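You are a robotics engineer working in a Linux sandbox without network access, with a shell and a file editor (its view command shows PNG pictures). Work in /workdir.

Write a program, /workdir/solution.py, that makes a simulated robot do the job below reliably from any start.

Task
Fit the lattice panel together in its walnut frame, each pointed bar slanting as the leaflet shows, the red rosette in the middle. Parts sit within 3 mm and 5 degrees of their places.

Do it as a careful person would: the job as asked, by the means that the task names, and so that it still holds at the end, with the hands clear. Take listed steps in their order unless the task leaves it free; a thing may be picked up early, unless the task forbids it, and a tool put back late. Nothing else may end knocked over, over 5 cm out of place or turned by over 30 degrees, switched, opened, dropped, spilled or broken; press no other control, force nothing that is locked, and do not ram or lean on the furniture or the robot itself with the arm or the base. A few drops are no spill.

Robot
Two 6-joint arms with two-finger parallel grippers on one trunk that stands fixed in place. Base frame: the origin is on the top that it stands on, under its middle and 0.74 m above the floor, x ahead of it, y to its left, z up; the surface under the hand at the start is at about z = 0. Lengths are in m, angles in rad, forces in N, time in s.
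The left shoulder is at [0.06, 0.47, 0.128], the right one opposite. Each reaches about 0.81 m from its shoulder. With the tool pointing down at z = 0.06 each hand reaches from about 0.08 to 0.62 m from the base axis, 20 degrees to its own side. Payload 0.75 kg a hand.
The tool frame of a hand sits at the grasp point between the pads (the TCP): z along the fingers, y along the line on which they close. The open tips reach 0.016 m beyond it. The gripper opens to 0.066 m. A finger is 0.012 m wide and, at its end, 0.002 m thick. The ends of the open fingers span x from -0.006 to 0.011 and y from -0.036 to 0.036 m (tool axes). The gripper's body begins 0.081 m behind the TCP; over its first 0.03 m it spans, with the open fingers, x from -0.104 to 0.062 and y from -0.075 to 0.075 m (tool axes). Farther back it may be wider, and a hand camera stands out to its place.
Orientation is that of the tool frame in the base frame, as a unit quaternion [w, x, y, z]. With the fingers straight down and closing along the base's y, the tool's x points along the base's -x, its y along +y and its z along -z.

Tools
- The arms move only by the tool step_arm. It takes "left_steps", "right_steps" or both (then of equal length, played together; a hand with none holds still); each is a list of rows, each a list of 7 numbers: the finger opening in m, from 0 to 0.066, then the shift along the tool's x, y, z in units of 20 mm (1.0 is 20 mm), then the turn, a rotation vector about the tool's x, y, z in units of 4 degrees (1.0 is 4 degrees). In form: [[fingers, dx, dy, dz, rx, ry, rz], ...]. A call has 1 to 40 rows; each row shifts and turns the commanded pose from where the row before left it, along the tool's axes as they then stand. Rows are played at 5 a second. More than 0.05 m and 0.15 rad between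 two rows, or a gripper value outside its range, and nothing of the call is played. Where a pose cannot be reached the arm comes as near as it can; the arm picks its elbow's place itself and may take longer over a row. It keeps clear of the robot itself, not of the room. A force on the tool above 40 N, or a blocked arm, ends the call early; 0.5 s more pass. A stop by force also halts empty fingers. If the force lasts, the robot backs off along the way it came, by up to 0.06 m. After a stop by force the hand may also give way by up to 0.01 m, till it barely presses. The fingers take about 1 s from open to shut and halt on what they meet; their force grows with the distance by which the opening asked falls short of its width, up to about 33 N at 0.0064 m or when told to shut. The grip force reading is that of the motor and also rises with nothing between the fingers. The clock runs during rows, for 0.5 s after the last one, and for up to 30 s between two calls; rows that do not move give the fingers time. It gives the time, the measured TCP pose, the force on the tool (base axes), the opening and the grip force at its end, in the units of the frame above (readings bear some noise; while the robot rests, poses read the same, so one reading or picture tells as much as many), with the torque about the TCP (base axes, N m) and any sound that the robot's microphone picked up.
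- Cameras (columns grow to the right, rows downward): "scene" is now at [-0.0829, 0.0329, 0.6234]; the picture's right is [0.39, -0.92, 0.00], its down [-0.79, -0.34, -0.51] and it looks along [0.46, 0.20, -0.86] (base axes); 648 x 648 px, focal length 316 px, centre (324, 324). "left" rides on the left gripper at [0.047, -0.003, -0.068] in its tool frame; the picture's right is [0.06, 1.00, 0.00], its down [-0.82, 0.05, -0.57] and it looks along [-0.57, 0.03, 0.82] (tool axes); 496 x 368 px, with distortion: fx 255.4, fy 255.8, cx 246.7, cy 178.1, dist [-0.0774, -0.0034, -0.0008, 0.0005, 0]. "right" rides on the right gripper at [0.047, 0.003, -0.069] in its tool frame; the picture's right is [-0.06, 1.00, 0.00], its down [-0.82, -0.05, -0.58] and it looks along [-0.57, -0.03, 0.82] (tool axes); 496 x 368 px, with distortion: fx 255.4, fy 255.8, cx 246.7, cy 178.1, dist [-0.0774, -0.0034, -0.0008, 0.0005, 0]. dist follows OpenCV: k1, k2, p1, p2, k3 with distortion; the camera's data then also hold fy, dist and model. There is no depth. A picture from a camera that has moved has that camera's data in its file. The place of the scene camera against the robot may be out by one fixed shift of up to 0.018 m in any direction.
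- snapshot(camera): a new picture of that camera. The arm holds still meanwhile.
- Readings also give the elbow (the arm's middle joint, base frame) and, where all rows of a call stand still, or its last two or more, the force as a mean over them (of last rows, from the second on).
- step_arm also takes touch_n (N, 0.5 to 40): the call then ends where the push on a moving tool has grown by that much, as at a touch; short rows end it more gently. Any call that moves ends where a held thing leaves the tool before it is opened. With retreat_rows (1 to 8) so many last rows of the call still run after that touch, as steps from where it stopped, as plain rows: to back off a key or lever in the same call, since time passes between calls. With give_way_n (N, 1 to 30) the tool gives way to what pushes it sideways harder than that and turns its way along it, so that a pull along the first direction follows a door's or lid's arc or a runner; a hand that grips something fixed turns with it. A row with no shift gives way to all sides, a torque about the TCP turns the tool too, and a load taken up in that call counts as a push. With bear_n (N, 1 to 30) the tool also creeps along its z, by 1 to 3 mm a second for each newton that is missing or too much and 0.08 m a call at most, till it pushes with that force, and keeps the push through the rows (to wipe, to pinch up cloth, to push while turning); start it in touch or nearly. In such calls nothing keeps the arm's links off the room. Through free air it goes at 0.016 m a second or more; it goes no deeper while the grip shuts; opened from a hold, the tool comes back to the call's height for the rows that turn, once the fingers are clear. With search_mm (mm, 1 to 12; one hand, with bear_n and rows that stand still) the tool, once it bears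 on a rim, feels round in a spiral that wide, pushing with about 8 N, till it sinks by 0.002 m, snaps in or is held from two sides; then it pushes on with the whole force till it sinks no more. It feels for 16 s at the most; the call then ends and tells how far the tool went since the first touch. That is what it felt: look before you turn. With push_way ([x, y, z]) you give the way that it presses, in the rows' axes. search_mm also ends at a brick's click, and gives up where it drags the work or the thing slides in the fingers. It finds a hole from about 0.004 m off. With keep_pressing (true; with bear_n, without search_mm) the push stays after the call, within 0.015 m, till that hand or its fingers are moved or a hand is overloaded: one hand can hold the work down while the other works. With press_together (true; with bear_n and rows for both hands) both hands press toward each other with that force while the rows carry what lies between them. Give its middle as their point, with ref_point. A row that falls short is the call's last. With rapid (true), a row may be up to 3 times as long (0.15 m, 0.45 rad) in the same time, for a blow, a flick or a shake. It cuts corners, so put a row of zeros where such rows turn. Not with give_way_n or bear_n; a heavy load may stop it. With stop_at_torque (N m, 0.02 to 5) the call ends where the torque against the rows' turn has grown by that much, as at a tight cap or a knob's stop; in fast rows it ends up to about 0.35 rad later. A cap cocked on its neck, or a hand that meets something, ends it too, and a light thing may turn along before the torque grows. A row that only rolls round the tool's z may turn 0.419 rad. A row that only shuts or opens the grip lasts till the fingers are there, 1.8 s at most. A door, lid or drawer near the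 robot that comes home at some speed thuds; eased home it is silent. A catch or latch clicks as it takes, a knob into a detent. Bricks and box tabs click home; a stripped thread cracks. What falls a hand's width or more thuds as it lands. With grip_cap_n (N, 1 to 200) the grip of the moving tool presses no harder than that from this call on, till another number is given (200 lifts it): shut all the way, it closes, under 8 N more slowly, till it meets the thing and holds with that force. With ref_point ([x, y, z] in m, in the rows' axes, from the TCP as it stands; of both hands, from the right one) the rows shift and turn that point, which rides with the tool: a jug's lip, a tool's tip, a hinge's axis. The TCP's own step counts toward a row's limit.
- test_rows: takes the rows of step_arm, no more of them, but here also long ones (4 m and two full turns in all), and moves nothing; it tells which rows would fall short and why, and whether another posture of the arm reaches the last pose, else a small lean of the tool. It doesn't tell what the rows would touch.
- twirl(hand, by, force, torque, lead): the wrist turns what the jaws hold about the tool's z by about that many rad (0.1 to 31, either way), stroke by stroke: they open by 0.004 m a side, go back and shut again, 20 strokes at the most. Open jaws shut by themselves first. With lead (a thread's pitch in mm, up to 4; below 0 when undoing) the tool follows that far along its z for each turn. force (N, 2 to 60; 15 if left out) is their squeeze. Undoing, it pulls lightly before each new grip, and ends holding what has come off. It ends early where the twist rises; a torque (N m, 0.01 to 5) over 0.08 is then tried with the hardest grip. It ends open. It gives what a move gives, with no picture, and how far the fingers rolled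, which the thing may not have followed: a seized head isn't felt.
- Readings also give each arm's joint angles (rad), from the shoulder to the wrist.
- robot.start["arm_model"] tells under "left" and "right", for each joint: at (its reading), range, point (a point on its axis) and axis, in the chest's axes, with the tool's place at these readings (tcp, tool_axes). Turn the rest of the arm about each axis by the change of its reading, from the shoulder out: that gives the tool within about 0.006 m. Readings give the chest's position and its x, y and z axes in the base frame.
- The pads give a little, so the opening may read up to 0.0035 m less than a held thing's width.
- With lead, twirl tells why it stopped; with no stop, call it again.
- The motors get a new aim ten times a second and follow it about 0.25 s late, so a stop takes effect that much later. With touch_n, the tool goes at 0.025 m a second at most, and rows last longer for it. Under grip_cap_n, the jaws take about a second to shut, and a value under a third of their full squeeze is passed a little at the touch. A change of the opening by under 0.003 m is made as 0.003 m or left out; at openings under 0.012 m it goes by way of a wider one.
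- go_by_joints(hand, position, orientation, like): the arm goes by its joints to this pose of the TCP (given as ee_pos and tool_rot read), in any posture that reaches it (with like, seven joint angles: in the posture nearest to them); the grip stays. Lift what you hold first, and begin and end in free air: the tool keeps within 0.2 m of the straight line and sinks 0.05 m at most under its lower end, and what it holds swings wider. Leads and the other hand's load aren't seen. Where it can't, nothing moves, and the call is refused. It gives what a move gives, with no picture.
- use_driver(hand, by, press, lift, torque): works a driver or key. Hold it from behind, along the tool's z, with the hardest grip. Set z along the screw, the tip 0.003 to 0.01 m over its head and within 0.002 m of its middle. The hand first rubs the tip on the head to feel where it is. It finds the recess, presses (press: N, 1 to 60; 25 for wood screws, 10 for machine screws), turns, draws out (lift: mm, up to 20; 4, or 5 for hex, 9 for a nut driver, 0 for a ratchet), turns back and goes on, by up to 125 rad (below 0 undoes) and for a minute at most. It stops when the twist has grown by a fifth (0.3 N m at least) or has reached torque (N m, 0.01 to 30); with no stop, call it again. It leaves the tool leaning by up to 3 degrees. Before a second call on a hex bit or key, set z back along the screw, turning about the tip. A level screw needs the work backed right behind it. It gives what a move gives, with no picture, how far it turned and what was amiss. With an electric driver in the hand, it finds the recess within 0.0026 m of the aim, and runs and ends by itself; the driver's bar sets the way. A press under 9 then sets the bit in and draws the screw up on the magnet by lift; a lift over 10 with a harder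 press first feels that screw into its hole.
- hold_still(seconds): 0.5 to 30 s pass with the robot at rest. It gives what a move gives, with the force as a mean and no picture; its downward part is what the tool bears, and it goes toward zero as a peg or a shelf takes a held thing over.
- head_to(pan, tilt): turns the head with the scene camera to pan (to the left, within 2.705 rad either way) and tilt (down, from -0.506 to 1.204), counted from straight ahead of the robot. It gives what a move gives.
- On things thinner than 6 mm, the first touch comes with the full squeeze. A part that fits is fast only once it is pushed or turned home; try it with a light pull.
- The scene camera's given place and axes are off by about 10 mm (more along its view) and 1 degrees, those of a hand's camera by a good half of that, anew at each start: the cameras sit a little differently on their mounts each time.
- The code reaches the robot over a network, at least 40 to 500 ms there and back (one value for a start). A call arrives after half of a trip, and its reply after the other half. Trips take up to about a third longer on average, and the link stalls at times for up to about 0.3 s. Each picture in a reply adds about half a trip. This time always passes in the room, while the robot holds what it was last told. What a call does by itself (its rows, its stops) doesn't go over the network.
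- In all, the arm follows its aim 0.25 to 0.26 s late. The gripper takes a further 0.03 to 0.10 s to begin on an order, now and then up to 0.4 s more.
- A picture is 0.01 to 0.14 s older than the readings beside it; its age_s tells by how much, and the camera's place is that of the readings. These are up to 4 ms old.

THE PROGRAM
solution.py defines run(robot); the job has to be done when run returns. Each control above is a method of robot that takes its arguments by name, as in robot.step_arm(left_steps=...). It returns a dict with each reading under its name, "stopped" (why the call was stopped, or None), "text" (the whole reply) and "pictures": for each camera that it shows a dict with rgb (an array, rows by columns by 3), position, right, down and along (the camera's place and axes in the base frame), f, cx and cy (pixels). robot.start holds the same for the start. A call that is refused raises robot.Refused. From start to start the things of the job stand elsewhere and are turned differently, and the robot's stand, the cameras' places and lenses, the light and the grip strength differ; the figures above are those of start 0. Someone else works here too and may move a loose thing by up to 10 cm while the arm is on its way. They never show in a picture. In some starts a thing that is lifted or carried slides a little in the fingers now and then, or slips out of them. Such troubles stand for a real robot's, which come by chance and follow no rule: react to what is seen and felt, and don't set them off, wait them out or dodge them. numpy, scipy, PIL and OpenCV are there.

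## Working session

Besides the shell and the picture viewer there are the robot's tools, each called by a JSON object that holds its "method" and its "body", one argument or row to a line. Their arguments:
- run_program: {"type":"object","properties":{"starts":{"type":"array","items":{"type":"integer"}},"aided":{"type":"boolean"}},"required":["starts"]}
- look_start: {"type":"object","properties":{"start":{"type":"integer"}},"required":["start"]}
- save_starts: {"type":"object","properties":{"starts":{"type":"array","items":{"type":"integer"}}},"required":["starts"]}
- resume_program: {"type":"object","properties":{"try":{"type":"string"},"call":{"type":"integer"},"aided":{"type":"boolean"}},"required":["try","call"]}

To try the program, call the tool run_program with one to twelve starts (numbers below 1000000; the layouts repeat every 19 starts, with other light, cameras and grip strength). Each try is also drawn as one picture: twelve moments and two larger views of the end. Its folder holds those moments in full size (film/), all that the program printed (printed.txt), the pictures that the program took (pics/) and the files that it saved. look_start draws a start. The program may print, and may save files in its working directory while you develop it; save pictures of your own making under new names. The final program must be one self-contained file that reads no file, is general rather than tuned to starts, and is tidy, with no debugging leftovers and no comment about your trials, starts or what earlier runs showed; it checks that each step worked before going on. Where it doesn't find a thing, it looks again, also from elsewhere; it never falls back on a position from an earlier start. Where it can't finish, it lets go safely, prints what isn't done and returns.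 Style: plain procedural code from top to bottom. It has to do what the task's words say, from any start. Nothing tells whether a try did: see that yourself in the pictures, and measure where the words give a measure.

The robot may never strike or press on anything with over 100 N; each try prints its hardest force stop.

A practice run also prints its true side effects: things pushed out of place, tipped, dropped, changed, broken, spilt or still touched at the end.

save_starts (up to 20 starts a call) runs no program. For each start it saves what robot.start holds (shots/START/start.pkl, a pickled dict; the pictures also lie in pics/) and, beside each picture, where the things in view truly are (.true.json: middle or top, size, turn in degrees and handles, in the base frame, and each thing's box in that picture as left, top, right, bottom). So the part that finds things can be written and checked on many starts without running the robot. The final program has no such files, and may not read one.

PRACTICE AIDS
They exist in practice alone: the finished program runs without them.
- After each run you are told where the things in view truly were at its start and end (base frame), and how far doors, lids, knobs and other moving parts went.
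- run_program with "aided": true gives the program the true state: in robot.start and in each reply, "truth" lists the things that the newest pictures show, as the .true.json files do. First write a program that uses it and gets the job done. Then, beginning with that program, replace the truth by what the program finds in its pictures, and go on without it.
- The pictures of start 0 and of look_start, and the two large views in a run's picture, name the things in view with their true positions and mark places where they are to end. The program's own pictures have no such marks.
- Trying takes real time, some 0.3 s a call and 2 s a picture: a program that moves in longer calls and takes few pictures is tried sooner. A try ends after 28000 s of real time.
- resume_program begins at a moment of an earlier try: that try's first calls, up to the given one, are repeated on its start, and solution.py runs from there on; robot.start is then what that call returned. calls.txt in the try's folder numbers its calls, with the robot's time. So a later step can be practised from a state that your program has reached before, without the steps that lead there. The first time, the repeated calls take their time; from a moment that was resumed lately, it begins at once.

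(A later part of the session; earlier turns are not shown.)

```bash
cd /workdir; cat src/a_vision.py src/b_find.py
```

```text
import cv2
import numpy as np
from scipy.optimize import least_squares, linear_sum_assignment
from scipy.spatial.transform import Rotation

MAT, FELT, WALNUT, MAPLE, OAK, RED, BLACK, WHITE, ANY, NOT_RED = range(10)
# per material: mean and spread of ln(R/G), ln(B/G) and ln(brightness / the mat's brightness)
COLOURS = np.array([
    [-0.14, -0.125, -0.15, 0.045, 0.045, 0.40],
    [-0.13, 0.19, -0.55, 0.06, 0.08, 0.35],
    [0.25, -0.15, -0.55, 0.075, 0.07, 0.55],
    [0.04, -0.17, 0.30, 0.05, 0.065, 0.30],
    [0.18, -0.46, -0.05, 0.07, 0.11, 0.42],
    [0.85, -0.25, -0.45, 0.28, 0.16, 0.50],
    [-0.02, -0.02, -1.30, 0.05, 0.06, 0.45],
    [-0.02, 0.00, 0.25, 0.04, 0.045, 0.35]])
# per material: how readily it passes for each of them in glare or deep shade
ALIKE = np.float32([
    [1.0, 0.2, 0.0, 0.0, 0.0, 0.0, 0.3, 0.1],
    [0.1, 1.0, 0.0, 0.0, 0.0, 0.0, 0.8, 0.0],
    [0.0, 0.0, 1.0, 0.0, 0.1, 0.1, 0.2, 0.0],
    [0.0, 0.0, 0.1, 1.0, 0.3, 0.0, 0.0, 0.9],
    [0.0, 0.0, 0.4, 0.4, 1.0, 0.0, 0.0, 0.1],
    [0.0, 0.0, 0.1, 0.0, 0.0, 1.0, 0.0, 0.0],
    [0.0, 0.0, 0.0, 0.0, 0.0, 0.0, 1.0, 0.0],
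    [0.0, 0.0, 0.0, 0.0, 0.0, 0.0, 0.0, 1.0],
    [0.8, 0.8, 0.8, 0.8, 0.8, 0.8, 0.8, 0.8],
    [0.9, 0.9, 0.9, 0.9, 0.9, 0.0, 0.9, 0.9]])
LINE = 10


def turn(v):
    return cv2.Rodrigues(np.array(v, float))[0]


def turn_of(R):
    return Rotation.from_matrix(R).as_rotvec()


def squared(axes):
    return Rotation.from_matrix(np.array(axes).T).as_matrix()


def placed(p, R=None):
    T = np.eye(4)
    T[:3, 3] = p
    if R is not None:
        T[:3, :3] = R
    return T


def flat(x, y, z, yaw):
    return placed([x, y, z], turn([0, 0, yaw]))


def yaw_of(T):
    return np.arctan2(T[1, 0], T[0, 0])


def wrapped(angle, period=2 * np.pi):
    return (angle + period / 2) % period - period / 2


def inv(T):
    return placed(-T[:3, :3].T @ T[:3, 3], T[:3, :3].T)


def apply(T, P):
    return np.asarray(P, float) @ T[:3, :3].T + T[:3, 3]


def twist(d):
    return placed(d[:3], turn(d[3:]))


def twist_of(T):
    return np.r_[T[:3, 3], turn_of(T[:3, :3])]


def prism(outline, z0, z1, material):
    """A convex upright prism as planes (normal, offset); the outline runs anticlockwise."""
    a = np.array(outline, float)
    d = np.roll(a, -1, 0) - a
    n = np.c_[d[:, 1], -d[:, 0]] / np.linalg.norm(d, axis=1)[:, None]
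    planes = np.c_[n, np.zeros(len(a)), (n * a).sum(1)]
    return np.vstack([planes, [0, 0, 1, z1], [0, 0, -1, -z0]]), material


def box(x0, x1, y0, y1, z0, z1, material):
    return prism([(x0, y0), (x1, y0), (x1, y1), (x0, y1)], z0, z1, material)


def rim(outline, z, closed=True):
    pts = [(x, y, z) for x, y in outline]
    return list(zip(pts, pts[1:] + pts[:1] if closed else pts[1:]))


def posts(outline, z0, z1):
    return [((x, y, z0), (x, y, z1)) for x, y in outline]


def shape(solids, edges, spacing=0.002):
    """A model to track: its solids and points spread along its edges."""
    points, tangents, ids = [], [], []
    for k, (a, b) in enumerate(edges):
        a, b = np.array(a, float), np.array(b, float)
        length = np.linalg.norm(b - a)
        n = max(2, round(length / spacing)) if length > 0.003 else 1
        points.append(a + (b - a) * ((np.arange(n) + 0.5) / n)[:, None])
        tangents.append(np.tile((b - a) / n, (n, 1)))
        ids += [k] * n
    return dict(solids=solids, points=np.vstack(points), tangents=np.vstack(tangents), ids=np.array(ids))


def turned(solids, edges, Q):
    return [(np.c_[p[:, :3] @ Q.T, p[:, 3]], m) for p, m in solids], [(Q @ a, Q @ b) for a, b in edges]


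def frame_shape(OUT=0.1077, IN=0.09215, POCKET=0.0971, SLOT=0.0045, PITCH=0.032, TOP=0.022, FLOOR=0.0063):
    solids, edges = [box(-IN, IN, -IN, IN, 0, FLOOR, FELT)], []
    line = [(IN, -IN)]
    for c in (-PITCH, PITCH):
        line += [(IN, c - SLOT), (POCKET, c - SLOT), (POCKET, c + SLOT), (IN, c + SLOT)]
    line.append((IN, IN))
    for k in range(4):
        side = [box(POCKET, OUT, -OUT, OUT, 0, TOP, WALNUT), box(IN, POCKET, -IN, IN, 0, FLOOR, FELT)]
        for a, b in ((-POCKET, -PITCH - SLOT), (-PITCH + SLOT, PITCH - SLOT), (PITCH + SLOT, POCKET)):
            side.append(box(IN, POCKET, a, b, 0, TOP, WALNUT))
        outer = [(OUT, -OUT), (OUT, OUT)]
        lines = rim(line, TOP, False) + rim(line, FLOOR, False) + posts(line[1:-1], FLOOR, TOP)
        lines += rim(outer, TOP, False) + posts(outer[:1], 0, TOP)
        side, lines = turned(side, lines, turn([0, 0, k * np.pi / 2]))
        solids += side
        edges += lines
    return shape(solids, edges)


def strip_shape(notch_up, L=0.0965, W=0.004, H=0.009, PITCH=0.032, NOTCH=0.0048):
    s = 1 if notch_up else -1
    solids = [box(-L, L, -W, W, *sorted((0, -s * H)), MAPLE)]
    profile = [(-L, -s * H), (-L, s * H)]
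    for a, b in ((-L, -PITCH - NOTCH), (-PITCH + NOTCH, PITCH - NOTCH), (PITCH + NOTCH, L)):
        solids.append(box(a, b, -W, W, *sorted((0, s * H)), MAPLE))
    for c in (-PITCH, PITCH):
        profile += [(c - NOTCH, s * H), (c - NOTCH, 0), (c + NOTCH, 0), (c + NOTCH, s * H)]
    profile += [(L, s * H), (L, -s * H)]
    edges = [((x, -W, z), (x, W, z)) for x, z in profile if abs(x) == L]
    for y in (-W, W):
        pts = [(x, y, z) for x, z in profile]
        edges += list(zip(pts, pts[1:] + pts[:1]))
    return shape(solids, edges)


def flat_strip_shape(L=0.0965, W=0.009, H=0.004):
    outline = [(-L, -W), (L, -W), (L, W), (-L, W)]
    return shape([prism(outline, -H, H, MAPLE)], rim(outline, H) + rim(outline, -H) + posts(outline, -H, H))


def bar_shape(roll, L=0.039, W=0.004, H=0.009, TIP=0.0043):
    outline = [(-L, 0), (TIP - L, -W), (L - TIP, -W), (L, 0), (L - TIP, W), (TIP - L, W)]
    edges = rim(outline, H) + rim(outline, -H) + posts(outline, -H, H)
    return shape(*turned([prism(outline, -H, H, OAK)], edges, turn([roll, 0, 0])), 0.0015)


def rosette_shape(R=0.0269, H=0.013):
    ring = [(R * np.cos(a), R * np.sin(a)) for a in np.arange(48) * np.pi / 24]
    return shape([prism(ring, -H, H, RED)], rim(ring, H) + rim(ring, -H))


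def colour_features(rgb):
    ln = np.log(rgb + 8)
    return np.stack([ln[..., 0] - ln[..., 1], ln[..., 2] - ln[..., 1], np.log(rgb.mean(-1) + 8)], -1)


def mat_colour(features):
    """The colour features of the green mat in a picture, or None if it shows too little of it."""
    F = features[::2, ::2].reshape(-1, 3)
    F = F[(F[:, 0] < -0.03) & (F[:, 1] < 0.0) & (F[:, 0] + F[:, 1] < -0.14) & (F[:, 2] > 4.0)]
    if len(F) < 1500:
        return None
    return np.r_[np.median(F[:, :2], 0), np.percentile(F[:, 2], 70)]


def camera_pose(pic):
    return placed(pic['position'], squared([pic['right'], pic['down'], pic['along']]))


def make_view(pic, mat=None):
    """A picture freed of distortion, with the likelihood of each material at each pixel."""
    rgb = pic['rgb'].astype(np.float32)
    f, cx, cy = pic['f'], pic['cx'] - 0.5, pic['cy'] - 0.5
    valid = np.ones(rgb.shape[:2], np.uint8)
    if 'dist' in pic:
        K = np.array([[f, 0, cx], [0, pic['fy'], cy], [0, 0, 1]])
        cx, cy, size = cx + 35, cy + 25, (rgb.shape[1] + 70, rgb.shape[0] + 50)
        maps = cv2.initUndistortRectifyMap(K, np.array(pic['dist'], float), None,
                                           np.array([[f, 0, cx], [0, f, cy], [0, 0, 1]]), size, cv2.CV_32FC1)
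        rgb = np.clip(cv2.remap(rgb, *maps, cv2.INTER_CUBIC), 0, 255)
        valid = cv2.erode(cv2.remap(valid, *maps, cv2.INTER_NEAREST), np.ones((5, 5), np.uint8))
    features = colour_features(cv2.GaussianBlur(rgb, (0, 0), 0.9))
    seen = mat_colour(features)
    mat = seen if seen is not None else mat if mat is not None else np.r_[COLOURS[MAT, :2], 5.0]
    F = (features - (mat - [*COLOURS[MAT, :2], 0])).astype(np.float32)
    grain = (2.0 / np.exp(features[..., 2]))[..., None] ** 2 * np.float32([1, 1, 0])
    score = []
    for c in COLOURS.astype(np.float32):
        var = c[3:] ** 2 + grain
        score.append(-3.5 * np.log1p(((F - c[:3]) ** 2 / var).sum(-1) / 4) - 0.5 * np.log(var[..., 0] * var[..., 1] * var[..., 2]))
    score = np.exp(np.stack(score, -1))
    likely = score / score.sum(-1, keepdims=True) * valid[..., None]
    return dict(rgb=rgb, likely=likely.astype(np.float32), fingers=np.zeros_like(valid), f=f, c=np.array([cx, cy]), mat=mat, T=camera_pose(pic))


def pixels(view, P):
    X = apply(inv(view['T']), P)
    return X[..., :2] / np.maximum(X[..., 2:], 1e-3) * view['f'] + view['c']


def rays(view, uv):
    d = np.concatenate([(uv - view['c']) / view['f'], np.ones(uv.shape[:-1] + (1,))], -1) @ view['T'][:3, :3].T
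    return d / np.linalg.norm(d, axis=-1, keepdims=True)


def on_plane(view, uv, z):
    d = rays(view, np.asarray(uv, float))
    return view['T'][:3, 3] + d * ((z - view['T'][2, 3]) / np.minimum(d[..., 2], -1e-3))[..., None]


def sample(image, uv):
    uv = uv.astype(np.float32)
    flat_uv = uv.reshape(-1, uv.shape[-2], 2)
    parts = [cv2.remap(np.ascontiguousarray(image[..., k:k + 4]), flat_uv, None, cv2.INTER_LINEAR) for k in range(0, image.shape[2], 4)]
    return np.concatenate([p.reshape(uv.shape[:-1] + (-1,)) for p in parts], -1)


def cast(bodies, origin, dirs):
    """Distance, material and surface normal of what each ray meets first; the mat if nothing else."""
    dist = np.full(len(dirs), 9.0)
    material = np.full(len(dirs), MAT)
    normal = np.tile([0, 0, 1.0], (len(dirs), 1))
    for body in bodies:
        R = body['T'][:3, :3]
        o, d = (origin - body['T'][:3, 3]) @ R, dirs @ R
        radius = np.linalg.norm(body['shape']['points'], axis=1).max() + 0.003
        near = np.flatnonzero(o @ o - (d @ o) ** 2 < radius ** 2)
        d = d[near].T
        for planes, m in body['shape']['solids']:
            slope = planes[:, :3] @ d
            t = (planes[:, 3] - planes[:, :3] @ o)[:, None] / np.where(slope == 0, 1e-12, slope)
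            entering = np.where(slope < 0, t, -9)
            t0 = entering.max(0, initial=-9)
            hit = (t0 > 0) & (t0 < np.where(slope < 0, 9, t).min(0, initial=9)) & (t0 < dist[near] - 1e-6)
            k = near[hit]
            dist[k], material[k] = t0[hit], m
            normal[k] = planes[entering[:, hit].argmax(0), :3] @ R.T
    return dist, material, normal


def visible_edges(view, bodies):
    """The models' edge points that the view should show, with the materials on their two sides."""
    tracked = [k for k, b in enumerate(bodies) if 'sigma' in b]
    owner = np.concatenate([np.full(len(bodies[k]['shape']['points']), k) for k in tracked])
    local = np.vstack([bodies[k]['shape']['points'] for k in tracked])
    ids = np.concatenate([bodies[k]['shape']['ids'] for k in tracked])
    P = np.vstack([apply(bodies[k]['T'], bodies[k]['shape']['points']) for k in tracked])
    step = np.vstack([bodies[k]['shape']['tangents'] @ bodies[k]['T'][:3, :3].T for k in tracked])
    uv = pixels(view, P)
    along = pixels(view, P + step) - uv
    span = np.linalg.norm(along, axis=1)
    h, w = view['fingers'].shape
    origin = view['T'][:3, 3]
    ok = (uv > 3).all(1) & (uv < [w - 4, h - 4]).all(1) & ((P - origin) @ view['T'][:3, 2] > 0.02) & (span > 0.3)
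    k = np.flatnonzero(ok)
    held = np.array([b.get('held', False) for b in bodies])[owner]
    k = k[held[k] | (view['fingers'][uv[k, 1].astype(int), uv[k, 0].astype(int)] == 0)]
    k = k[cast(bodies, origin, rays(view, uv[k]))[0] > np.linalg.norm(P[k] - origin, axis=1) - 4e-4]
    n = np.c_[-along[k, 1], along[k, 0]] / span[k, None]
    probes = uv[k, None] + n[:, None] * np.array([-3, -0.4, 0.4, 3])[:, None]
    _, material, normal = cast(bodies, origin, rays(view, probes).reshape(-1, 3))
    material, up = material.reshape(-1, 4), normal[:, 2].reshape(-1, 4) > 0.7
    own = np.array([b['shape']['solids'][0][1] for b in bodies])[owner[k]]
    behind = (held[k] | (own == RED))[:, None] & (material != own[:, None])
    material, up = np.where(behind, np.where(own == RED, NOT_RED, ANY)[:, None], material), up | behind
    plain = (material[:, 0] == material[:, 1]) & (material[:, 2] == material[:, 3])
    sharp = (up[:, 0] == up[:, 1]) & (up[:, 2] == up[:, 3])
    good = plain & ((material[:, 1] != material[:, 2]) | (sharp & (up[:, 1] != up[:, 2])))
    weight = np.minimum(span[k] / 4, 1) * np.where(sharp, 1, 0.15)
    k = k[good]
    return dict(owner=owner[k], local=local[k], uv=uv[k], n=n[good], a=material[good, 1], b=material[good, 2],
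                rising=np.where(up[good, 2], 1, -1), weight=weight[good], line=np.unique(owner[k] * 1000 + ids[k], return_inverse=True)[1])


def find_edges(view, e, reach):
    """For each expected edge point, the offset in pixels to the real edge, whether there is one, and whether a finger hides it."""
    s = np.arange(-reach - 4, reach + 4.1, 0.5)
    uv = e['uv'][:, None] + e['n'][:, None] * s[:, None]
    side = np.c_[e['n'][:, 1], -e['n'][:, 0]][:, None]
    rgb = (sample(view['rgb'], uv - side) + sample(view['rgb'], uv) + sample(view['rgb'], uv + side)) / 3
    likely = sample(view['likely'], uv)
    rows = np.arange(len(uv))
    pa, pb = (np.einsum('nsm,nm->ns', likely, ALIKE[e[k]]) for k in 'ab')
    match = np.sqrt((pa[:, :-16] + pa[:, 3:-13]) * (pb[:, 16:] + pb[:, 13:-3])) / 2
    change = (rgb[:, 10:-6] - rgb[:, 6:-10]) / np.sqrt(rgb[:, 8:-8].mean(-1, keepdims=True) + 20)
    same = e['a'] == e['b']
    brighter = change.sum(-1) * e['rising'][:, None] / 1.7
    strength = np.where(same[:, None], np.maximum(brighter, -0.7 * brighter), np.linalg.norm(change, axis=-1))
    score = match * np.minimum(strength, 1 + 0.2 * strength) * (1 - 0.35 * (s[8:-8] / reach) ** 2)
    best = score.argmax(1)
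    found = (match[rows, best] > 0.4) & (strength[rows, best] > np.where(same, 1.2, 0.9)) & (best > 0) & (best < score.shape[1] - 1)
    window = rgb[rows[:, None], best[:, None] + np.arange(2, 15)]
    towards = window[:, -3:].mean(1) - window[:, :3].mean(1)
    slope = np.maximum((np.diff(window, axis=1) * towards[:, None]).sum(-1), 0) ** 2 + 1e-9
    offset = s[8:-8][best] + (slope * np.arange(-2.75, 2.8, 0.5)).sum(1) / slope.sum(1)
    middle = likely[:, len(s) // 2 - 5:len(s) // 2 + 6]
    hidden = (middle[..., BLACK] + 1 - middle.sum(-1)).max(1) > 0.5
    return offset, found, hidden


def fit(view, bodies, reaches=(12, 6, 3, 2)):
    """Moves the bodies, each within its sigma, until their edges lie on the picture's. Those that ride also move with the first.
    Each gets its support: the share of its edges in sight that were met."""
    sigma = np.concatenate([b.get('sigma', np.zeros(6)) for b in bodies])
    rides = np.array([b.get('rides', False) for b in bodies])
    pivots = [placed(b.get('pivot', np.zeros(3))) for b in bodies]
    x, free = np.zeros(len(sigma)), sigma > 0
    for b in bodies:
        b.update(support=0.0, met=0.0, shown=0.0)
    for reach in reaches:
        e = visible_edges(view, bodies)
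        if len(e['uv']) < 5:
            return None
        offset, found, hidden = find_edges(view, e, reach)
        target = e['uv'] + e['n'] * offset[:, None]
        trust = found * e['weight'] / (1 + np.bincount(e['line'], found * e['weight'])[e['line']] / LINE)
        for tolerance in (reach, reach * 0.6, reach * 0.35, reach * 0.25):
            Ts = inv(view['T']) @ np.array([b['T'] for b in bodies])
            X = np.einsum('nij,nj->ni', Ts[e['owner'], :3, :3], e['local']) + Ts[e['owner'], :3, 3]
            error = ((target - X[:, :2] / X[:, 2:] * view['f'] - view['c']) * e['n']).sum(1)
            g = view['f'] / X[:, 2:] * np.c_[e['n'], -(e['n'] * X[:, :2]).sum(1) / X[:, 2]]
            J = np.zeros((len(X), len(sigma)))
            for k, T in enumerate(Ts @ pivots):
                moved = (e['owner'] == k) | (rides[e['owner']] & (k == 0))
                J[moved, 6 * k:6 * k + 6] = np.c_[g[moved] @ T[:3, :3], np.cross(X[moved] - T[:3, 3], g[moved]) @ T[:3, :3]]
            J = J[:, free] * sigma[free]
            weight = trust / (1 + (error / tolerance) ** 2) ** 2 / (0.35 + 0.1 * reach) ** 2
            H = J.T @ (J * weight[:, None]) + np.eye(free.sum())
            d = np.zeros(len(sigma))
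            d[free] = np.linalg.solve(H, J.T @ (weight * error) - x[free] / sigma[free]) * sigma[free]
            x += d
            carry = bodies[0]['T'] @ twist(d[:6]) @ inv(bodies[0]['T'])
            for k, b in enumerate(bodies):
                b['T'] = (carry @ b['T'] if rides[k] else b['T']) @ pivots[k] @ twist(d[6 * k:6 * k + 6]) @ inv(pivots[k])
    e.update(error=error, found=found, good=found & (np.abs(error) < 1.1), hidden=hidden)
    cov = np.zeros((len(sigma), len(sigma)))
    cov[np.ix_(free, free)] = np.linalg.inv(H) * np.outer(sigma[free], sigma[free])
    for k, b in enumerate(bodies):
        weight = e['weight'] * (e['owner'] == k) / (1 + np.bincount(e['line'], e['weight'])[e['line']] / LINE)
        met, shown = weight[e['good']].sum(), weight[e['good'] | ~hidden].sum()
        b.update(met=met, shown=shown, support=met / (shown + 0.3), cov=cov[6 * k:6 * k + 6, 6 * k:6 * k + 6])
    return e


# ---------------------------------------------------------------- finding things

# A strip is a lower one if its notches are on top and an upper one if they are underneath; a flat part lies on its side.
SHAPES = dict(frame=frame_shape(), lower=strip_shape(True), upper=strip_shape(False), strip=strip_shape(False), bar=bar_shape(0),
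              rosette=rosette_shape(), flat_strip=flat_strip_shape(), flat_bar=bar_shape(np.pi / 2))
SORT = {kind: 'strip' if kind in ('lower', 'upper') else kind for kind in SHAPES}
FAMILY = {kind: sort.replace('flat_', '') for kind, sort in SORT.items()}
# per sort: materials, half length, half width and height
OUTLINES = dict(frame=([WALNUT], 0.1077, 0.1077, 0.022), rosette=([RED], 0.0275, 0.0275, 0.026),
                strip=([MAPLE, WHITE], 0.0965, 0.004, 0.018), flat_strip=([MAPLE, WHITE], 0.0965, 0.009, 0.008),
                bar=([OAK], 0.037, 0.004, 0.018), flat_bar=([OAK], 0.038, 0.009, 0.008))
LEAN = 0.364
TABLE = (np.array([0.33, 0.0]), np.array([0.36, 0.8]))
CELL = 0.004


def table_grid(centre, half, cell):
    xs, ys = (c + np.arange(-h, h + cell / 2, cell) for c, h in zip(centre, np.broadcast_to(half, 2)))
    return np.stack(np.meshgrid(xs, ys, 0.0, indexing='ij'), -1)[:, :, 0]


def seen_at(view, P):
    """The likelihood of each material where the view shows these points; all zero outside the picture."""
    ahead = (P - view['T'][:3, 3]) @ view['T'][:3, 2] > 0.02
    return sample(view['likely'], np.where(ahead[..., None], pixels(view, P), -9))


def outline_masks(kind, yaw, cell):
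    """From above: the inside of a thing, a band along its sides and the spots beyond its ends."""
    _, length, width, _ = OUTLINES[kind]
    n = int(np.ceil((np.hypot(length, width) + 0.014) / cell))
    x, y = np.meshgrid(np.arange(-n, n + 1) * cell, np.arange(-n, n + 1) * cell, indexing='ij')
    u, v = np.abs(x * np.cos(yaw) + y * np.sin(yaw)), np.abs(y * np.cos(yaw) - x * np.sin(yaw))
    if kind == 'frame':
        off = np.abs(np.maximum(u, v) - 0.1) - 0.0077
    elif kind == 'rosette':
        off = np.hypot(u, v) - length
    else:
        off = np.maximum(u - length, v - width)
    band = (off > 0.005) & (off < 0.011)
    masks = [off < -0.001, band, band & (v < width) if width < length else band]
    return [m.astype(np.float32) / m.sum() for m in masks]


def find_things(view, kind, centre, half, cell, least=0.5, base=0.0):
    """Places (score, pose) where the view shows a thing of this kind standing at the height base, the best first."""
    materials, length, width, height = OUTLINES[kind]
    grid = table_grid(centre, np.add(half, length), cell)
    levels = np.stack([seen_at(view, grid + [0, 0, base + height * k]) for k in (0.3 if kind == 'frame' else 0.15, 0.5, 0.85)])
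    hidden = 1 - levels.sum(-1) + levels[..., BLACK]
    solid = (levels[..., materials].sum(-1) + 0.45 * hidden).min(0)
    ground = (levels[..., MAT] + levels[..., FELT] + 0.45 * hidden).max(0)
    beside = solid if kind == 'frame' else (solid + 1 - ground) / 2
    yaws = np.radians(dict(frame=np.arange(-45, 45, 3), strip=np.arange(-90, 90, 2.5), bar=np.arange(-90, 90, 6), rosette=[0])[FAMILY[kind]])
    scores = []
    for yaw in yaws:
        inside, band, ends = outline_masks(kind, yaw, cell)
        scores.append(cv2.filter2D(solid, -1, inside - 0.3 * ends, borderType=cv2.BORDER_CONSTANT) - 0.8 * cv2.filter2D(beside, -1, band))
    scores = np.array(scores)
    best, which = scores.max(0), scores.argmax(0)
    best[(np.abs(grid[..., :2] - centre) > half).any(-1)] = 0
    found = []
    while best.max() > least and len(found) < 12:
        at = np.unravel_index(best.argmax(), best.shape)
        T = flat(*grid[at][:2], 0 if kind == 'frame' else base + height / 2, yaws[which[at]])
        found.append((best[at], T))
        best[(np.abs(apply(inv(T), grid)[..., :2]) < [length + 0.012, width + 0.009]).all(-1)] = 0
    return found


def distance_map(free):
    """For each cell of the table, how far it lies from the nearest one that isn't free; below 0 among those."""
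    free = free.astype(np.uint8)
    return (cv2.distanceTransform(free, cv2.DIST_L2, 5) - cv2.distanceTransform(1 - free, cv2.DIST_L2, 5)) * CELL


def on_map(distances, P):
    cells = np.clip(np.rint((P[..., :2] - TABLE[0] + TABLE[1]) / CELL).astype(int), 0, np.array(distances.shape) - 1)
    return distances[cells[..., 0], cells[..., 1]]


def find_easels(views):
    """For each y of the table, the x from which on a leaflet or the wall stands on it, leaning back."""
    grid = table_grid(*TABLE, CELL)
    covered = np.zeros(grid.shape[:2], np.uint8)
    for view in views:
        levels = np.stack([seen_at(view, grid + [LEAN * z, 0, z]) for z in np.arange(0.002, 0.16, 0.013)])
        paper = levels[..., MAPLE] + levels[..., WHITE]
        here = (paper[0] > 0.5) & (paper.mean(0) > 0.3) & (levels[..., MAT].max(0) < 0.5) & (grid[..., 0] > 0.3)
        covered |= cv2.morphologyEx(here.astype(np.uint8), cv2.MORPH_OPEN, np.ones((1, 9), np.uint8))
    covered[-1] = 1
    foot = covered.argmax(0)
    foot = cv2.morphologyEx(foot.astype(np.uint8)[None], cv2.MORPH_OPEN, np.ones((1, 25), np.uint8))[0]
    return dict(y=grid[0, :, 1], x=grid[foot, 0, 0], distance=distance_map(np.arange(len(grid))[:, None] < foot))


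def easel_distance(easels, P):
    return np.maximum(on_map(easels['distance'], P - P[..., 2:] * [LEAN, 0, 0]), P[..., 2] - 0.28)


def read_slants(view, easels):
    """The leaflet's view from above: per cell, row by row, how clearly its bar rises (+) or falls (-) to the right."""
    ys, zs = np.arange(0.7, -0.5, -0.001), np.arange(0.2, -0.02, -0.001)
    foot = np.interp(ys, easels['y'], cv2.medianBlur(easels['x'].astype(np.float32)[None], 5)[0])
    uv = pixels(view, np.stack(np.broadcast_arrays(foot + LEAN * zs[:, None], ys, zs[:, None]), -1))
    red = sample(view['likely'], uv)[..., RED]
    light = sample(view['rgb'], uv).mean(-1)
    paper = cv2.morphologyEx(cv2.blur(light, (5, 5)), cv2.MORPH_CLOSE, np.ones((125, 125), np.uint8))
    panel, fullest = None, 0.85
    for share in (0.4, 0.5, 0.6, 0.7):
        dark = np.zeros(light.shape, np.uint8)
        outlines = cv2.findContours((light < share * paper).astype(np.uint8), cv2.RETR_LIST, cv2.CHAIN_APPROX_NONE)[0]
        for outline in outlines:
            if max(cv2.boundingRect(outline)[2:]) < 170:
                cv2.fillPoly(dark, [outline], 1)
        dark = cv2.morphologyEx(dark, cv2.MORPH_OPEN, np.ones((17, 17), np.uint8))
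        for contour in cv2.findContours(dark, cv2.RETR_EXTERNAL, cv2.CHAIN_APPROX_NONE)[0]:
            (u, v), size, angle = cv2.minAreaRect(contour)
            full = cv2.contourArea(contour) / (size[0] * size[1] + 1)
            square = 70 < min(size) and max(size) < min(135, 1.25 * min(size)) and abs(wrapped(angle, 90)) < 8
            if square and full > fullest and red[int(v), int(u)] > 0.4:
                panel, fullest = contour[:, 0], full
    if panel is None:
        return None
    rim_px = uv[panel[:, 1], panel[:, 0]].astype(np.float32)
    corners = rim_px[[(panel @ d).argmax() for d in ([-1, -1], [1, -1], [1, 1], [-1, 1])]]
    centre = corners.mean(0)
    corners = centre + (corners - centre) * np.sqrt(cv2.contourArea(rim_px) / cv2.contourArea(corners))
    to_picture = cv2.getPerspectiveTransform(np.float32([[-1, -1], [1, -1], [1, 1], [-1, 1]]) * np.float32(0.1077), np.float32(corners))
    steps = np.r_[-0.02:-0.007:6j, 0.007:0.02:6j]
    cells = np.array([(c, r) for r in (-0.064, 0, 0.064) for c in (-0.064, 0, 0.064)])
    lines = cells[:, None, None] + np.array([[1, -1], [1, 1]])[:, None] * steps[:, None]
    wood = sample(view['rgb'], cv2.perspectiveTransform(lines.reshape(-1, len(steps), 2), to_picture))[..., 0].reshape(9, 2, -1).mean(-1)
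    return np.log((wood[:, 0] + 1) / (wood[:, 1] + 1)).reshape(3, 3)
```

```bash
cd /workdir; cat src/c_arm.py src/d_survey.py
```

```text
# ---------------------------------------------------------------- the arms

JOINTS = [0, 1, 3, 4, 5, 6]
# how far the shoulder and the elbow give per N m, and how far the other joints trail their aim
GIVE = 0.0083
DRAG = np.array([0.004, 0, 0, 0.0015, 0.001, 0.004])
OPEN = 0.066
TRAVEL = 0.08
DOWN = np.diag([1.0, -1.0, -1.0])
WAIST = 1.335
NOTHING = np.zeros((0, 3))
BODY = np.array([(x, y, z) for z in (-0.081, -0.111) for x, y in
                 ((-0.104, -0.03), (-0.104, 0.03), (-0.03, -0.075), (-0.03, 0.075), (0.035, -0.075), (0.035, 0), (0.035, 0.075))]
                + [(-0.104, 0, -0.15), (0, -0.075, -0.081), (0, 0.075, -0.081)]
                + [(x, y, -0.2) for x in (-0.035, 0.035) for y in (-0.035, 0.035)])
CAMERA = np.array([(x, y, z) for x, z in ((0.064, -0.056), (0.075, -0.078)) for y in (-0.022, 0.022)])
FINGERS = np.array([(0, y, z) for y, z in ((-0.02, 0.012), (0.02, 0.012), (-0.045, -0.04), (0.045, -0.04))])
FINGER = np.array([(7.7, 0, 16), (-1.5, 0, 16), (-30, 5, -62), (-10, 100, -55), (19, 70, -37), (19, 24, -36), (7.7, 2, 16)]) * 1e-3


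def make_arm(start, hand):
    model = start['arm_model'][hand]
    chest = placed(start['chest position'], squared(start['chest axes']))
    axes = np.array(model['axis'])[JOINTS] @ chest[:3, :3].T
    home = chest @ placed(model['tcp'], squared(model['tool_axes']))
    at = np.array(model['at'])[JOINTS]
    return dict(hand=hand, at=at, read=at, home=home, aim=home, limits=np.array(model['range'])[JOINTS],
                axes=axes / np.linalg.norm(axes, axis=1)[:, None], points=apply(chest, np.array(model['point'])[JOINTS]),
                mount=inv(home) @ camera_pose(start['pictures'][hand]), errors=np.zeros(12), way=np.zeros(6), sag=np.zeros(6), doubt=1e-3,
                opening=OPEN, width=start[hand + '_gripper_width'], load=NOTHING, parked=False)


def forward(arm, q, jacobian=False):
    R, t = np.eye(3), np.zeros(3)
    axes, points = np.zeros((6, 3)), np.zeros((6, 3))
    for j in range(6):
        axes[j], points[j] = R @ arm['axes'][j], R @ arm['points'][j] + t
        S = turn(axes[j] * (q[j] - arm['at'][j]))
        R, t = S @ R, S @ (t - points[j]) + points[j]
    T = placed(t, R) @ arm['home']
    return (T, np.c_[np.cross(axes, T[:3, 3] - points), axes].T) if jacobian else T


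def gap(A, B):
    """The shift and the turn from pose A to pose B, in base axes."""
    return np.r_[B[:3, 3] - A[:3, 3], turn_of(B[:3, :3] @ A[:3, :3].T)]


def solve(arm, T, q):
    q = np.array(q, float)
    for _ in range(15):
        now, J = forward(arm, q, True)
        error = gap(now, T)
        if np.abs(error).max() < 2e-5:
            return q
        step = np.linalg.solve(J.T @ J + 1e-6 * np.eye(6), J.T @ error)
        q += step * min(1, 0.5 / np.abs(step).max())
    return None


def wrist_reach(arm, T):
    return np.linalg.norm(apply(T, [0, 0, -0.2]) - arm['points'][1])


def posture(arm, T):
    """The joint angles, elbow up, that put the tool at T with some room to spare; None if there are none."""
    if not 0.15 < wrist_reach(arm, T) < 0.592:
        return None
    out = apply(T, [0, 0, -0.2]) - arm['points'][1]
    side, bearing = np.sign(arm['axes'][0, 2]), np.arctan2(out[1], out[0])
    spread, rise = np.arccos(np.linalg.norm(out) / 0.607), np.arctan2(out[2], np.hypot(*out[:2]))
    q = np.array([side * bearing, 1.37 - rise - spread, 0.2 + 2 * spread, 0, np.pi / 2 + rise - spread, 0])
    now, J = forward(arm, q, True)
    q[5] = np.sign(J[5, 5]) * wrapped(yaw_of(T) - yaw_of(now))
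    q = solve(arm, T, q)
    if q is None:
        return None
    q[5] = wrapped(q[5] - arm['errors'][5]) + arm['errors'][5]
    room = np.minimum(q - arm['errors'][:6] - arm['limits'][:, 0], arm['limits'][:, 1] - q + arm['errors'][:6])
    return q if room.min() > 0.09 and q[4] > 0.2 and abs(q[0] - arm['errors'][0]) < WAIST + 0.01 else None


def joints(arm):
    return arm['read'] + arm['errors'][:6]


def tool(arm):
    return forward(arm, joints(arm))


def true_camera(arm, read, errors):
    return forward(arm, read + errors[:6]) @ arm['mount'] @ twist(errors[6:])


def take_reading(job, reply):
    for hand, arm in job['arms'].items():
        q = np.array(reply[hand + '_joint angles'])[JOINTS]
        T, J = forward(arm, q, True)
        arm['read'] = q + np.linalg.pinv(J[:3]) @ (reply[hand + '_ee_pos'] - T[:3, 3])
        arm['width'], force = reply[hand + '_gripper_width'], reply[hand + '_wrist_force']
        arm['torque'] = J.T @ np.r_[force, np.cross(-0.2 * T[:3, 2], force)]


def mask_fingers(view, T, width):
    for side in (-1, 1):
        outline = (FINGER + [0, width / 2, 0]) * [1, side, 1]
        cv2.fillPoly(view['fingers'], [pixels(view, apply(T, outline)).astype(np.int32)], 1)
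    view['fingers'] = cv2.dilate(view['fingers'], np.ones((15, 15), np.uint8))


def look(job, arm):
    picture = job['robot'].snapshot(camera=arm['hand'])['pictures'][arm['hand']]
    view = make_view(picture, arm.get('mat'))
    read = solve(arm, view['T'] @ inv(arm['mount']), arm['read'])
    arm.update(mat=view['mat'], read=arm['read'] if read is None else read)
    view['T'] = true_camera(arm, arm['read'], arm['errors'])
    mask_fingers(view, tool(arm), arm['width'])
    return view


def trailing(arm, q):
    """How far friction keeps each joint behind its aim, on the way that it is going; the shoulder's grows with its load."""
    reach = np.linalg.norm((apply(forward(arm, q), [0, 0, -0.2]) - arm['points'][1])[:2])
    torque = np.where(arm['way'] > 0, [0, 2.3 * reach, 0.8, 0, 0, 0], [0, 4 * reach, 1.05, 0, 0, 0])
    return arm['way'] * (DRAG + GIVE * torque)


def learn_sag(arm, lag, distance):
    """Refines each joint's sag from how far off its aim it came to rest, less what friction and contact account for (a Kalman filter)."""
    behind = arm['way'] * DRAG
    behind[1:3] = -GIVE * arm['torque'][1:3]
    doubt = arm['doubt'] + 0.001 ** 2 + (0.015 * distance) ** 2
    gain = doubt / (doubt + 0.004 ** 2)
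    arm.update(sag=arm['sag'] + gain * (lag + behind - arm['sag']), doubt=doubt * (1 - gain))


def play(job, arm, rows):
    """Plays rows and takes the readings. False if they were refused, stopped or fell short."""
    try:
        reply = job['robot'].step_arm(**{arm['hand'] + '_steps': rows})
    except job['robot'].Refused:
        note('REFUSED')  #D
        reply = None
    else:
        take_reading(job, reply)
    if reply is None or reply['stopped'] or 'out of reach' in reply['text']:
        arm.update(aim=forward(arm, arm['read']), way=np.zeros(6))
        return False
    return True


def follow(job, arm, path, opening=None):
    """Takes the arm through these joint angles, a row each, aiming past the joints' friction. False if it was stopped."""
    arm['opening'] = arm['opening'] if opening is None else opening
    arm['parked'] = False
    first = last = joints(arm)
    rows = []
    for q in path:
        moves = np.abs(q - last) > 0.0012
        arm['way'], last = np.where(moves, np.sign(q - last), arm['way']), np.where(moves, q, last)
        asked = q - arm['errors'][:6] - arm['sag'] + trailing(arm, q)
        aim = forward(arm, asked)
        step = twist_of(inv(arm['aim']) @ aim)
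        n = int(max(np.linalg.norm(step[:3]) / 0.048, np.linalg.norm(step[3:]) / 0.145)) + 1
        for k in range(n):
            shift = turn(-step[3:] * k / n) @ step[:3] / n
            rows.append([float(v) for v in (arm['opening'], *shift / 0.02, *step[3:] / n / np.radians(4))])
        arm['aim'] = aim
    for k in range(0, len(rows), 40):
        if not play(job, arm, rows[k:k + 40]):
            return False
    learn_sag(arm, arm['read'] - asked, np.linalg.norm((joints(arm) - first)[:5]))
    DBG['miss'] = gap(forward(arm, path[-1]), tool(arm))  #D
    DBG['follows'].append(dict(hand=arm['hand'], time=DBG['time'], first=first, path=np.array(path), end=joints(arm), miss=DBG['miss'], sag=arm['sag'], torque=arm['torque'], way=arm['way'], caller=[sys._getframe(i).f_code.co_name for i in (1, 2, 3)]))  #D
    return True


def between(A, B, t):
    d = gap(A, B) * t
    return placed(A[:3, 3] + d[:3], turn(d[3:]) @ A[:3, :3])


def glide(job, arm, poses, opening=None, pace=0.02):
    """Takes the tool in straight lines through these poses, by pace a row at the most."""
    path, A = [joints(arm)], tool(arm)
    for B in poses:
        d = gap(A, B)
        n = int(max(np.linalg.norm(d[:3]), 0.15 * np.linalg.norm(d[3:])) / pace) + 1
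        for k in range(1, n + 1):
            path.append(solve(arm, between(A, B, k / n), path[-1]))
            if path[-1] is None:
                return False
        A = B
    return follow(job, arm, path[1:], opening)


def settle(job, arm, T, within=0.001, tries=4):
    """Corrects the tool's pose until the readings put it at T."""
    for _ in range(tries):
        error = gap(tool(arm), T)
        if max(np.linalg.norm(error[:3]), 0.1 * np.linalg.norm(error[3:])) < within:
            return True
        if not glide(job, arm, [T]):
            return False
    return np.linalg.norm(gap(tool(arm), T)[:3]) < 0.004


def grip(job, arm, opening, rows=1):
    """Moves the fingers alone."""
    arm['opening'] = opening
    play(job, arm, [[float(opening), 0, 0, 0, 0, 0, 0]] * rows)


def raised(T, height):
    return placed([0, 0, height]) @ T


def carried(Ts, points):
    return np.einsum('...ij,nj->...ni', Ts[..., :3, :3], points) + Ts[..., None, :3, 3]


def clearance(job, Ts, load):
    """How far a hand at each of these poses, with what it holds, stays from the leaflets, the trunk and the arms' bases."""
    P = carried(Ts, np.vstack([BODY, FINGERS, CAMERA, load]))
    room = np.minimum(easel_distance(job['easels'], P), np.hypot(P[..., 0], P[..., 1]) - np.where(P[..., 2] < 0.03, 0.05, 0.035))
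    radius = np.repeat([0.088, 0.088, 0.06, 0.07], [len(BODY), len(FINGERS), len(CAMERA), len(load)])
    for arm in job['arms'].values():
        off = np.linalg.norm(P[..., :2] - arm['points'][1, :2], axis=-1)
        room = np.minimum(room, np.maximum(off - radius, P[..., 2] - 0.22))
    return room.min(-1)


def strain(job, arm, Ts):
    """How awkward each of these working poses and the way down to it are: 0 if easy, infinite if out of reach."""
    above = Ts.copy()
    above[..., 2, 3] = np.maximum(above[..., 2, 3], TRAVEL)
    both = np.stack([Ts, above])
    out = carried(both, [[0, 0, -0.2]])[..., 0, :] - arm['points'][1]
    reach, bearing = np.linalg.norm(out, axis=-1), np.arctan2(out[0, ..., 1], out[0, ..., 0])
    waist = np.abs(bearing - np.sign(arm['axes'][0, 2]) * arm['errors'][0])
    slope = np.arcsin(out[..., 2] / reach) - np.arccos(np.minimum(reach / 0.607, 1))
    forearm = np.stack([np.cos(bearing) * np.cos(slope), np.sin(bearing) * np.cos(slope), np.sin(slope)], -1)
    hinge = np.cross(forearm, Ts[..., :3, 2])
    bend = np.linalg.norm(hinge, axis=-1)
    roll = np.arccos(np.clip((hinge * Ts[..., :3, 1]).sum(-1) / (bend + 1e-9), -1, 1))
    room = clearance(job, both, NOTHING).min(0)
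    low = carried(Ts, np.vstack([BODY, CAMERA]))[..., 2].min(-1)
    margins = np.stack([(0.59 - reach.max(0)) / 0.04, (reach.min(0) - 0.155) / 0.03, (WAIST - waist) / 0.05, (2.75 - roll.max(0)) / 0.3,
                        (bend.min(0) - 0.3) / 0.2, (room - 0.008) / 0.03, (low - 0.022) / 0.025])
    return np.where(margins.min(0) > 0, 6 * (np.maximum(1 - margins, 0) ** 2).sum(0), np.inf)


def spread_out(arm, stops):
    path = []
    for a, b in zip(stops, stops[1:]):
        speed = forward(arm, (a + b) / 2, True)[1] @ (b - a)
        n = int(max(np.linalg.norm(speed[:3]) / 0.035, np.linalg.norm(speed[3:]) / 0.125)) + 1
        path += [a + (b - a) * k / n for k in range(1, n + 1)]
    return path


def travel(job, arm, T, opening=None):
    """Takes the tool to T above the things on the table, by the shortest way round that stays clear."""
    for other in job['arms'].values():
        if other is not arm and not other['parked'] and not park(job, other):
            return False
    return swing(job, arm, T, opening)


def swing(job, arm, T, opening=None):
    now = tool(arm)
    if now[2, 3] < TRAVEL - 0.015 and not glide(job, arm, [raised(now, TRAVEL - now[2, 3])]):
        return False
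    a, b, goal = joints(arm), posture(arm, raised(T, max(0, TRAVEL - T[2, 3]))), posture(arm, T)
    if b is None or goal is None:
        return False
    ways = [[a, b], [a, np.r_[a[:5], b[5]], b], [a, np.r_[b[:5], a[5]], b]]
    for radius in (0.44, 0.36, 0.28):
        tucked = posture(arm, placed(np.r_[arm['points'][1, :2] + [radius, 0], max(now[2, 3], TRAVEL + 0.01)], turn([0, 0, np.pi]) @ DOWN))
        via = [[np.r_[waist, tucked[1:5], roll] for roll in (a[5], b[5])] for waist in (a[0], b[0])]
        ways += [[a, via[0][0], via[1][1], b], [a, via[0][0], via[0][1], via[1][1], b], [a, via[0][0], via[1][0], via[1][1], b]]
    best = None
    for stops in ways:
        path = spread_out(arm, stops + [goal])
        poses = np.array([forward(arm, q) for q in path])
        room = np.minimum(clearance(job, poses, arm['load']), poses[:, 2, 3] - min(TRAVEL, T[2, 3]) + 0.035)
        cost = len(path) + 3000 * np.maximum(0.02 - room, 0).max() + 300 * np.maximum(0.02 - room, 0).sum()
        if best is None or cost < best[0]:
            best = cost, path
        if room.min() > 0.02 and stops is ways[0]:
            break
    path = [a] + best[1]
    return follow(job, arm, path[1:-1] + [goal + (path[-2] - goal) * rest for rest in (0.4, 0.12, 0)], opening)


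def park(job, arm):
    T = placed(np.r_[arm['points'][1, :2] + [0.27, 0], 0.27], turn([0, 0, np.pi]) @ DOWN)
    arm['parked'] = swing(job, arm, T) or swing(job, arm, T)
    return arm['parked']


# ---------------------------------------------------------------- looking round and calibrating

ARM_SIGMA = np.r_[0.012, 0.012, 0.012, 0.03, 0.03, 0.06, 0.006, 0.006, 0.008, 0.01, 0.01, 0.01]
PANS = (0.45, 0.0, -0.45)


def scene_views(job):
    for arm in job['arms'].values():
        if not arm['parked']:
            park(job, arm)
    views = []
    for pan, fix in zip(PANS, job['fixes']):
        job['robot'].head_to(pan=pan, tilt=1.0)
        views.append(make_view(job['robot'].snapshot(camera='scene')['pictures']['scene']))
        views[-1]['T'] = fix @ views[-1]['T']
    return views


def hand_views(job):
    """Views from high above of the table round each arm."""
    views = []
    for arm in job['arms'].values():
        for radius, bearing in ((0.2, 0.4), (0.42, 0.4), (0.42, -0.4), (0.2, -0.4), (0.2, -1.1), (0.42, -1.1)):
            way = bearing * np.sign(arm['points'][1, 1])
            T = flat(*arm['points'][1, :2], 0.27, way + np.pi) @ placed([-radius, 0, 0], DOWN)
            if np.isfinite(strain(job, arm, T[None])[0]) and travel(job, arm, T, OPEN):
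                views.append(look(job, arm))
    return views


def level(T, z=0.0):
    return flat(T[0, 3], T[1, 3], z, yaw_of(T))


def quarter_turn(T, like):
    """The turn by whole right angles that brings T's heading nearest to that of another pose."""
    return flat(0, 0, 0, np.round((yaw_of(like) - yaw_of(T)) / (np.pi / 2)) * np.pi / 2)


def frame_in(view, near, half, cell, least=0.4):
    """The frame as a view of uncertain pose shows it, fitted with full freedom; None if it isn't found."""
    for _, T in find_things(view, 'frame', near, half, cell, least)[:1]:
        body = dict(shape=SHAPES['frame'], T=T, sigma=np.r_[0.02, 0.02, 0.012, 0.04, 0.04, 0.06])
        span = view['f'] * 0.012 / np.linalg.norm(view['T'][:3, 3] - T[:3, 3])
        if fit(view, [body], [max(2, round(span * k)) for k in (1.5, 1, 0.5, 0.25, 0, 0)]) and body['support'] > 0.45 and body['met'] > 30:
            return body
    return None


def frame_on_table(views):
    found = [f for view in views for f in find_things(view, 'frame', *TABLE, 0.004, 0.35)]
    return max(found, key=lambda f: f[0])[1] if found else None


def adjust(job):
    """Finds the joints' offsets, the cameras' seats and the frame's place that best explain all sightings of the frame.
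    False, with nothing changed, if they can't be explained."""
    arms = list(job['arms'].values())
    sigma = np.r_[ARM_SIGMA, ARM_SIGMA, 0.05, 0.05, 0.2]
    guess = job['frame']

    def misfit(z):
        x = z * sigma
        frame = guess @ flat(x[24], x[25], 0, x[26])
        out = [z]
        for k, arm in enumerate(arms):
            for read, seen, whiten in arm['sightings']:
                out.append(whiten @ twist_of(inv(true_camera(arm, read, x[12 * k:12 * k + 12]) @ seen) @ frame))
        return np.concatenate(out)

    result = least_squares(misfit, np.r_[arms[0]['errors'], arms[1]['errors'], 0, 0, 0] / sigma, max_nfev=15)
    note('adjust', [len(arm['sightings']) for arm in arms], 'worst %.1f %.1f' % (np.abs(result.fun[:27]).max(), np.abs(result.fun[27:]).max()))  #D
    if np.abs(result.fun).max() > 4.5:
        return False
    x = result.x * sigma
    job['frame'] = guess @ flat(x[24], x[25], 0, x[26])
    for k, arm in enumerate(arms):
        arm['errors'] = x[12 * k:12 * k + 12]
    return True


def viewpoint(job, arm, bearing, back, height, aside):
    """A pose from which the hand's camera faces the frame, as near as the arm allows to the one asked for."""
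    centre, shoulder = job['frame'][:2, 3], arm['points'][1, :2]
    way = np.arctan2(*(shoulder - centre)[::-1]) + bearing
    wanted = centre + back * np.array([np.cos(way), np.sin(way)])
    spots = table_grid(wanted, 0.2, 0.02).reshape(-1, 3)[:, :2]
    spots = spots[np.linalg.norm(spots - centre, axis=1) > 0.06]
    poses = np.array([flat(*spot, height, np.arctan2(*(spot - centre)[::-1]) + aside) @ placed([0, 0, 0], DOWN) for spot in spots])
    return poses[(strain(job, arm, poses) + np.linalg.norm(spots - wanted, axis=1) / 0.03).argmin()]


def calibrate(job, arm):
    """Looks at the frame from several sides to learn where the hand and its camera truly are. False if the sightings disagree."""
    for stand in ((0, 0.13, 0.16, 0), (-0.8, 0.09, 0.09, -0.3), (-1.6, 0.11, 0.15, 0), (0, 0.07, 0.08, 0.3),
                  (0.8, 0.11, 0.15, 0.3), (1.6, 0.09, 0.09, 0), (0, 0.18, 0.1, -0.3)):
        if not travel(job, arm, viewpoint(job, arm, *stand), OPEN):
            continue
        view = look(job, arm)
        body = frame_in(view, job['frame'][:2, 3], 0.07, 0.003, 0.25)
        if body is None:
            save('noframe', view)  #D
            continue
        turned = quarter_turn(body['T'], job['frame'])
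        cov = np.kron(np.eye(2), turned[:3, :3].T) @ body['cov'] @ np.kron(np.eye(2), turned[:3, :3])
        whiten = np.linalg.inv(np.linalg.cholesky(4 * cov + np.diag(np.r_[[3e-4] * 3, [1.5e-3] * 3] ** 2)))
        arm['sightings'].append((arm['read'], inv(view['T']) @ body['T'] @ turned, whiten))
        if not adjust(job):
            return False
    return len(arm['sightings']) >= 3


def footprint_distance(kind, T, P):
    """How far points lie, seen from above, outside a thing of this kind at T."""
    _, length, width, _ = OUTLINES[SORT[kind]]
    local = np.abs(apply(inv(level(T)), P)[..., :2])
    if kind == 'rosette':
        return np.linalg.norm(local, axis=-1) - length
    off = local - [length, width]
    return np.linalg.norm(np.maximum(off, 0), axis=-1) + np.minimum(off.max(-1), 0)


def free_room(job, P, but=None):
    """How far points on the table lie from the frame and the loose parts."""
    things = [dict(kind='frame', T=job['frame'])] + [p for p in job['parts'] if p is not but]
    return np.min([footprint_distance(t['kind'], t['T'], P) for t in things], axis=0)


def add_part(job, kind, T):
    if not any(FAMILY[p['kind']] == FAMILY[kind] and footprint_distance(p['kind'], p['T'], T[:3, 3]) < 0.011 for p in job['parts']):
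        job['parts'].append(dict(kind=kind, T=T, misses=0))


def parts_in(job, views, kind, least):
    """The poses at which the views show parts of this kind on the open table, the clearest first."""
    found = sorted((f for view in views for f in find_things(view, kind, *TABLE, 0.003, least)), key=lambda f: -f[0])
    return [T for _, T in found if min(easel_distance(job['easels'], T[:3, 3]), footprint_distance('frame', job['frame'], T[:3, 3])) > 0]


def take_stock(job, views):
    """Lists the parts that stand on the table, and maps what else is on it."""
    job['parts'] = []
    for kind in ('strip', 'bar', 'rosette'):
        for T in parts_in(job, views, kind, 0.52):
            add_part(job, kind, T)
    grid = table_grid(*TABLE, CELL)
    other = (np.max([seen_at(view, grid)[..., MAT] for view in views], axis=0) < 0.3) & (free_room(job, grid) > 0.03)
    other = cv2.morphologyEx(other.astype(np.uint8), cv2.MORPH_OPEN, np.ones((2, 2), np.uint8))
    job['clutter'] = distance_map(cv2.morphologyEx(other, cv2.MORPH_CLOSE, np.ones((7, 7), np.uint8)) == 0)


def survey(job, from_hands=False):
    """Finds the frame and the loose parts anew. Gives the views that it took."""
    views = (hand_views(job) if from_hands else []) + scene_views(job)
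    T = frame_on_table(views)
    if T is not None:
        job['frame'] = job['seen'] = T @ quarter_turn(T, job['frame'])
    take_stock(job, views)
    note('survey', job['frame'][:2, 3] * 1e3, [p['kind'] for p in job['parts']])  #D
    return views


def get_bearings(job):
    """Finds the frame and calibrates both hands and the scene camera on it. The scene views taken last, or None."""
    views = scene_views(job)
    for _ in range(5):
        job.update(easels=find_easels(views), frame=frame_on_table(views))
        for arm in job['arms'].values():
            arm.update(sightings=[], errors=np.zeros(12))
        if job['frame'] is None:
            job['frame'] = frame_on_table(hand_views(job))
        agreed = job['frame'] is not None and all(calibrate(job, arm) for arm in job['arms'].values())
        before, views = views, scene_views(job)
        if not agreed:
            continue
        seen = [[frame_in(view, job['frame'][:2, 3], 0.06, 0.003) for view in pair] for pair in zip(before, views)]
        shifts = [gap(a['T'] @ quarter_turn(a['T'], b['T']), b['T']) if b else np.ones(6) for a, b in seen if a]
        note('shifts', [mm(d) for d in shifts])  #D
        if min((np.hypot(d[0], d[1]) + 0.1 * abs(d[5]) for d in shifts), default=0) < 0.004:
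            for k, (view, (_, body)) in enumerate(zip(views, seen)):
                if body is not None:
                    job['fixes'][k] = job['frame'] @ inv(body['T'] @ quarter_turn(body['T'], job['frame']))
                    view['T'] = job['fixes'][k] @ view['T']
            job.update(easels=find_easels(views), seen=job['frame'], home=job['frame'][:2, 3])
            return views
    return None


def read_leaflet(job, views):
    """The slant of the bar in each cell, as the leaflet shows it; None if it can't be made out, from the hands either."""
    for _ in range(3):
        slants = sum((s for s in (read_slants(view, job['easels']) for view in views) if s is not None), np.zeros((3, 3)))
        note('slants', slants.ravel())  #D
        if np.abs(np.delete(slants, 4)).min() > 0.3:
            return slants
        views = hand_views(job) + scene_views(job)
    return None


def list_places(slants):
    """Where each part belongs, in the frame's axes."""
    places = [('lower', flat(x, 0, 0.0153, np.pi / 2)) for x in (0.032, -0.032)]
    places += [('upper', flat(0, y, 0.0153, 0)) for y in (0.032, -0.032)]
    places += [('rosette', flat(0, 0, 0.0193, np.pi / 4))]
    places += [('bar', flat(0.064 * (1 - r), 0.064 * (1 - c), 0.0153, -np.sign(slants[r, c]) * np.pi / 4))
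               for r in range(3) for c in range(3) if (r, c) != (1, 1)]
    return [dict(kind=kind, T=T, done=False) for kind, T in places]
```

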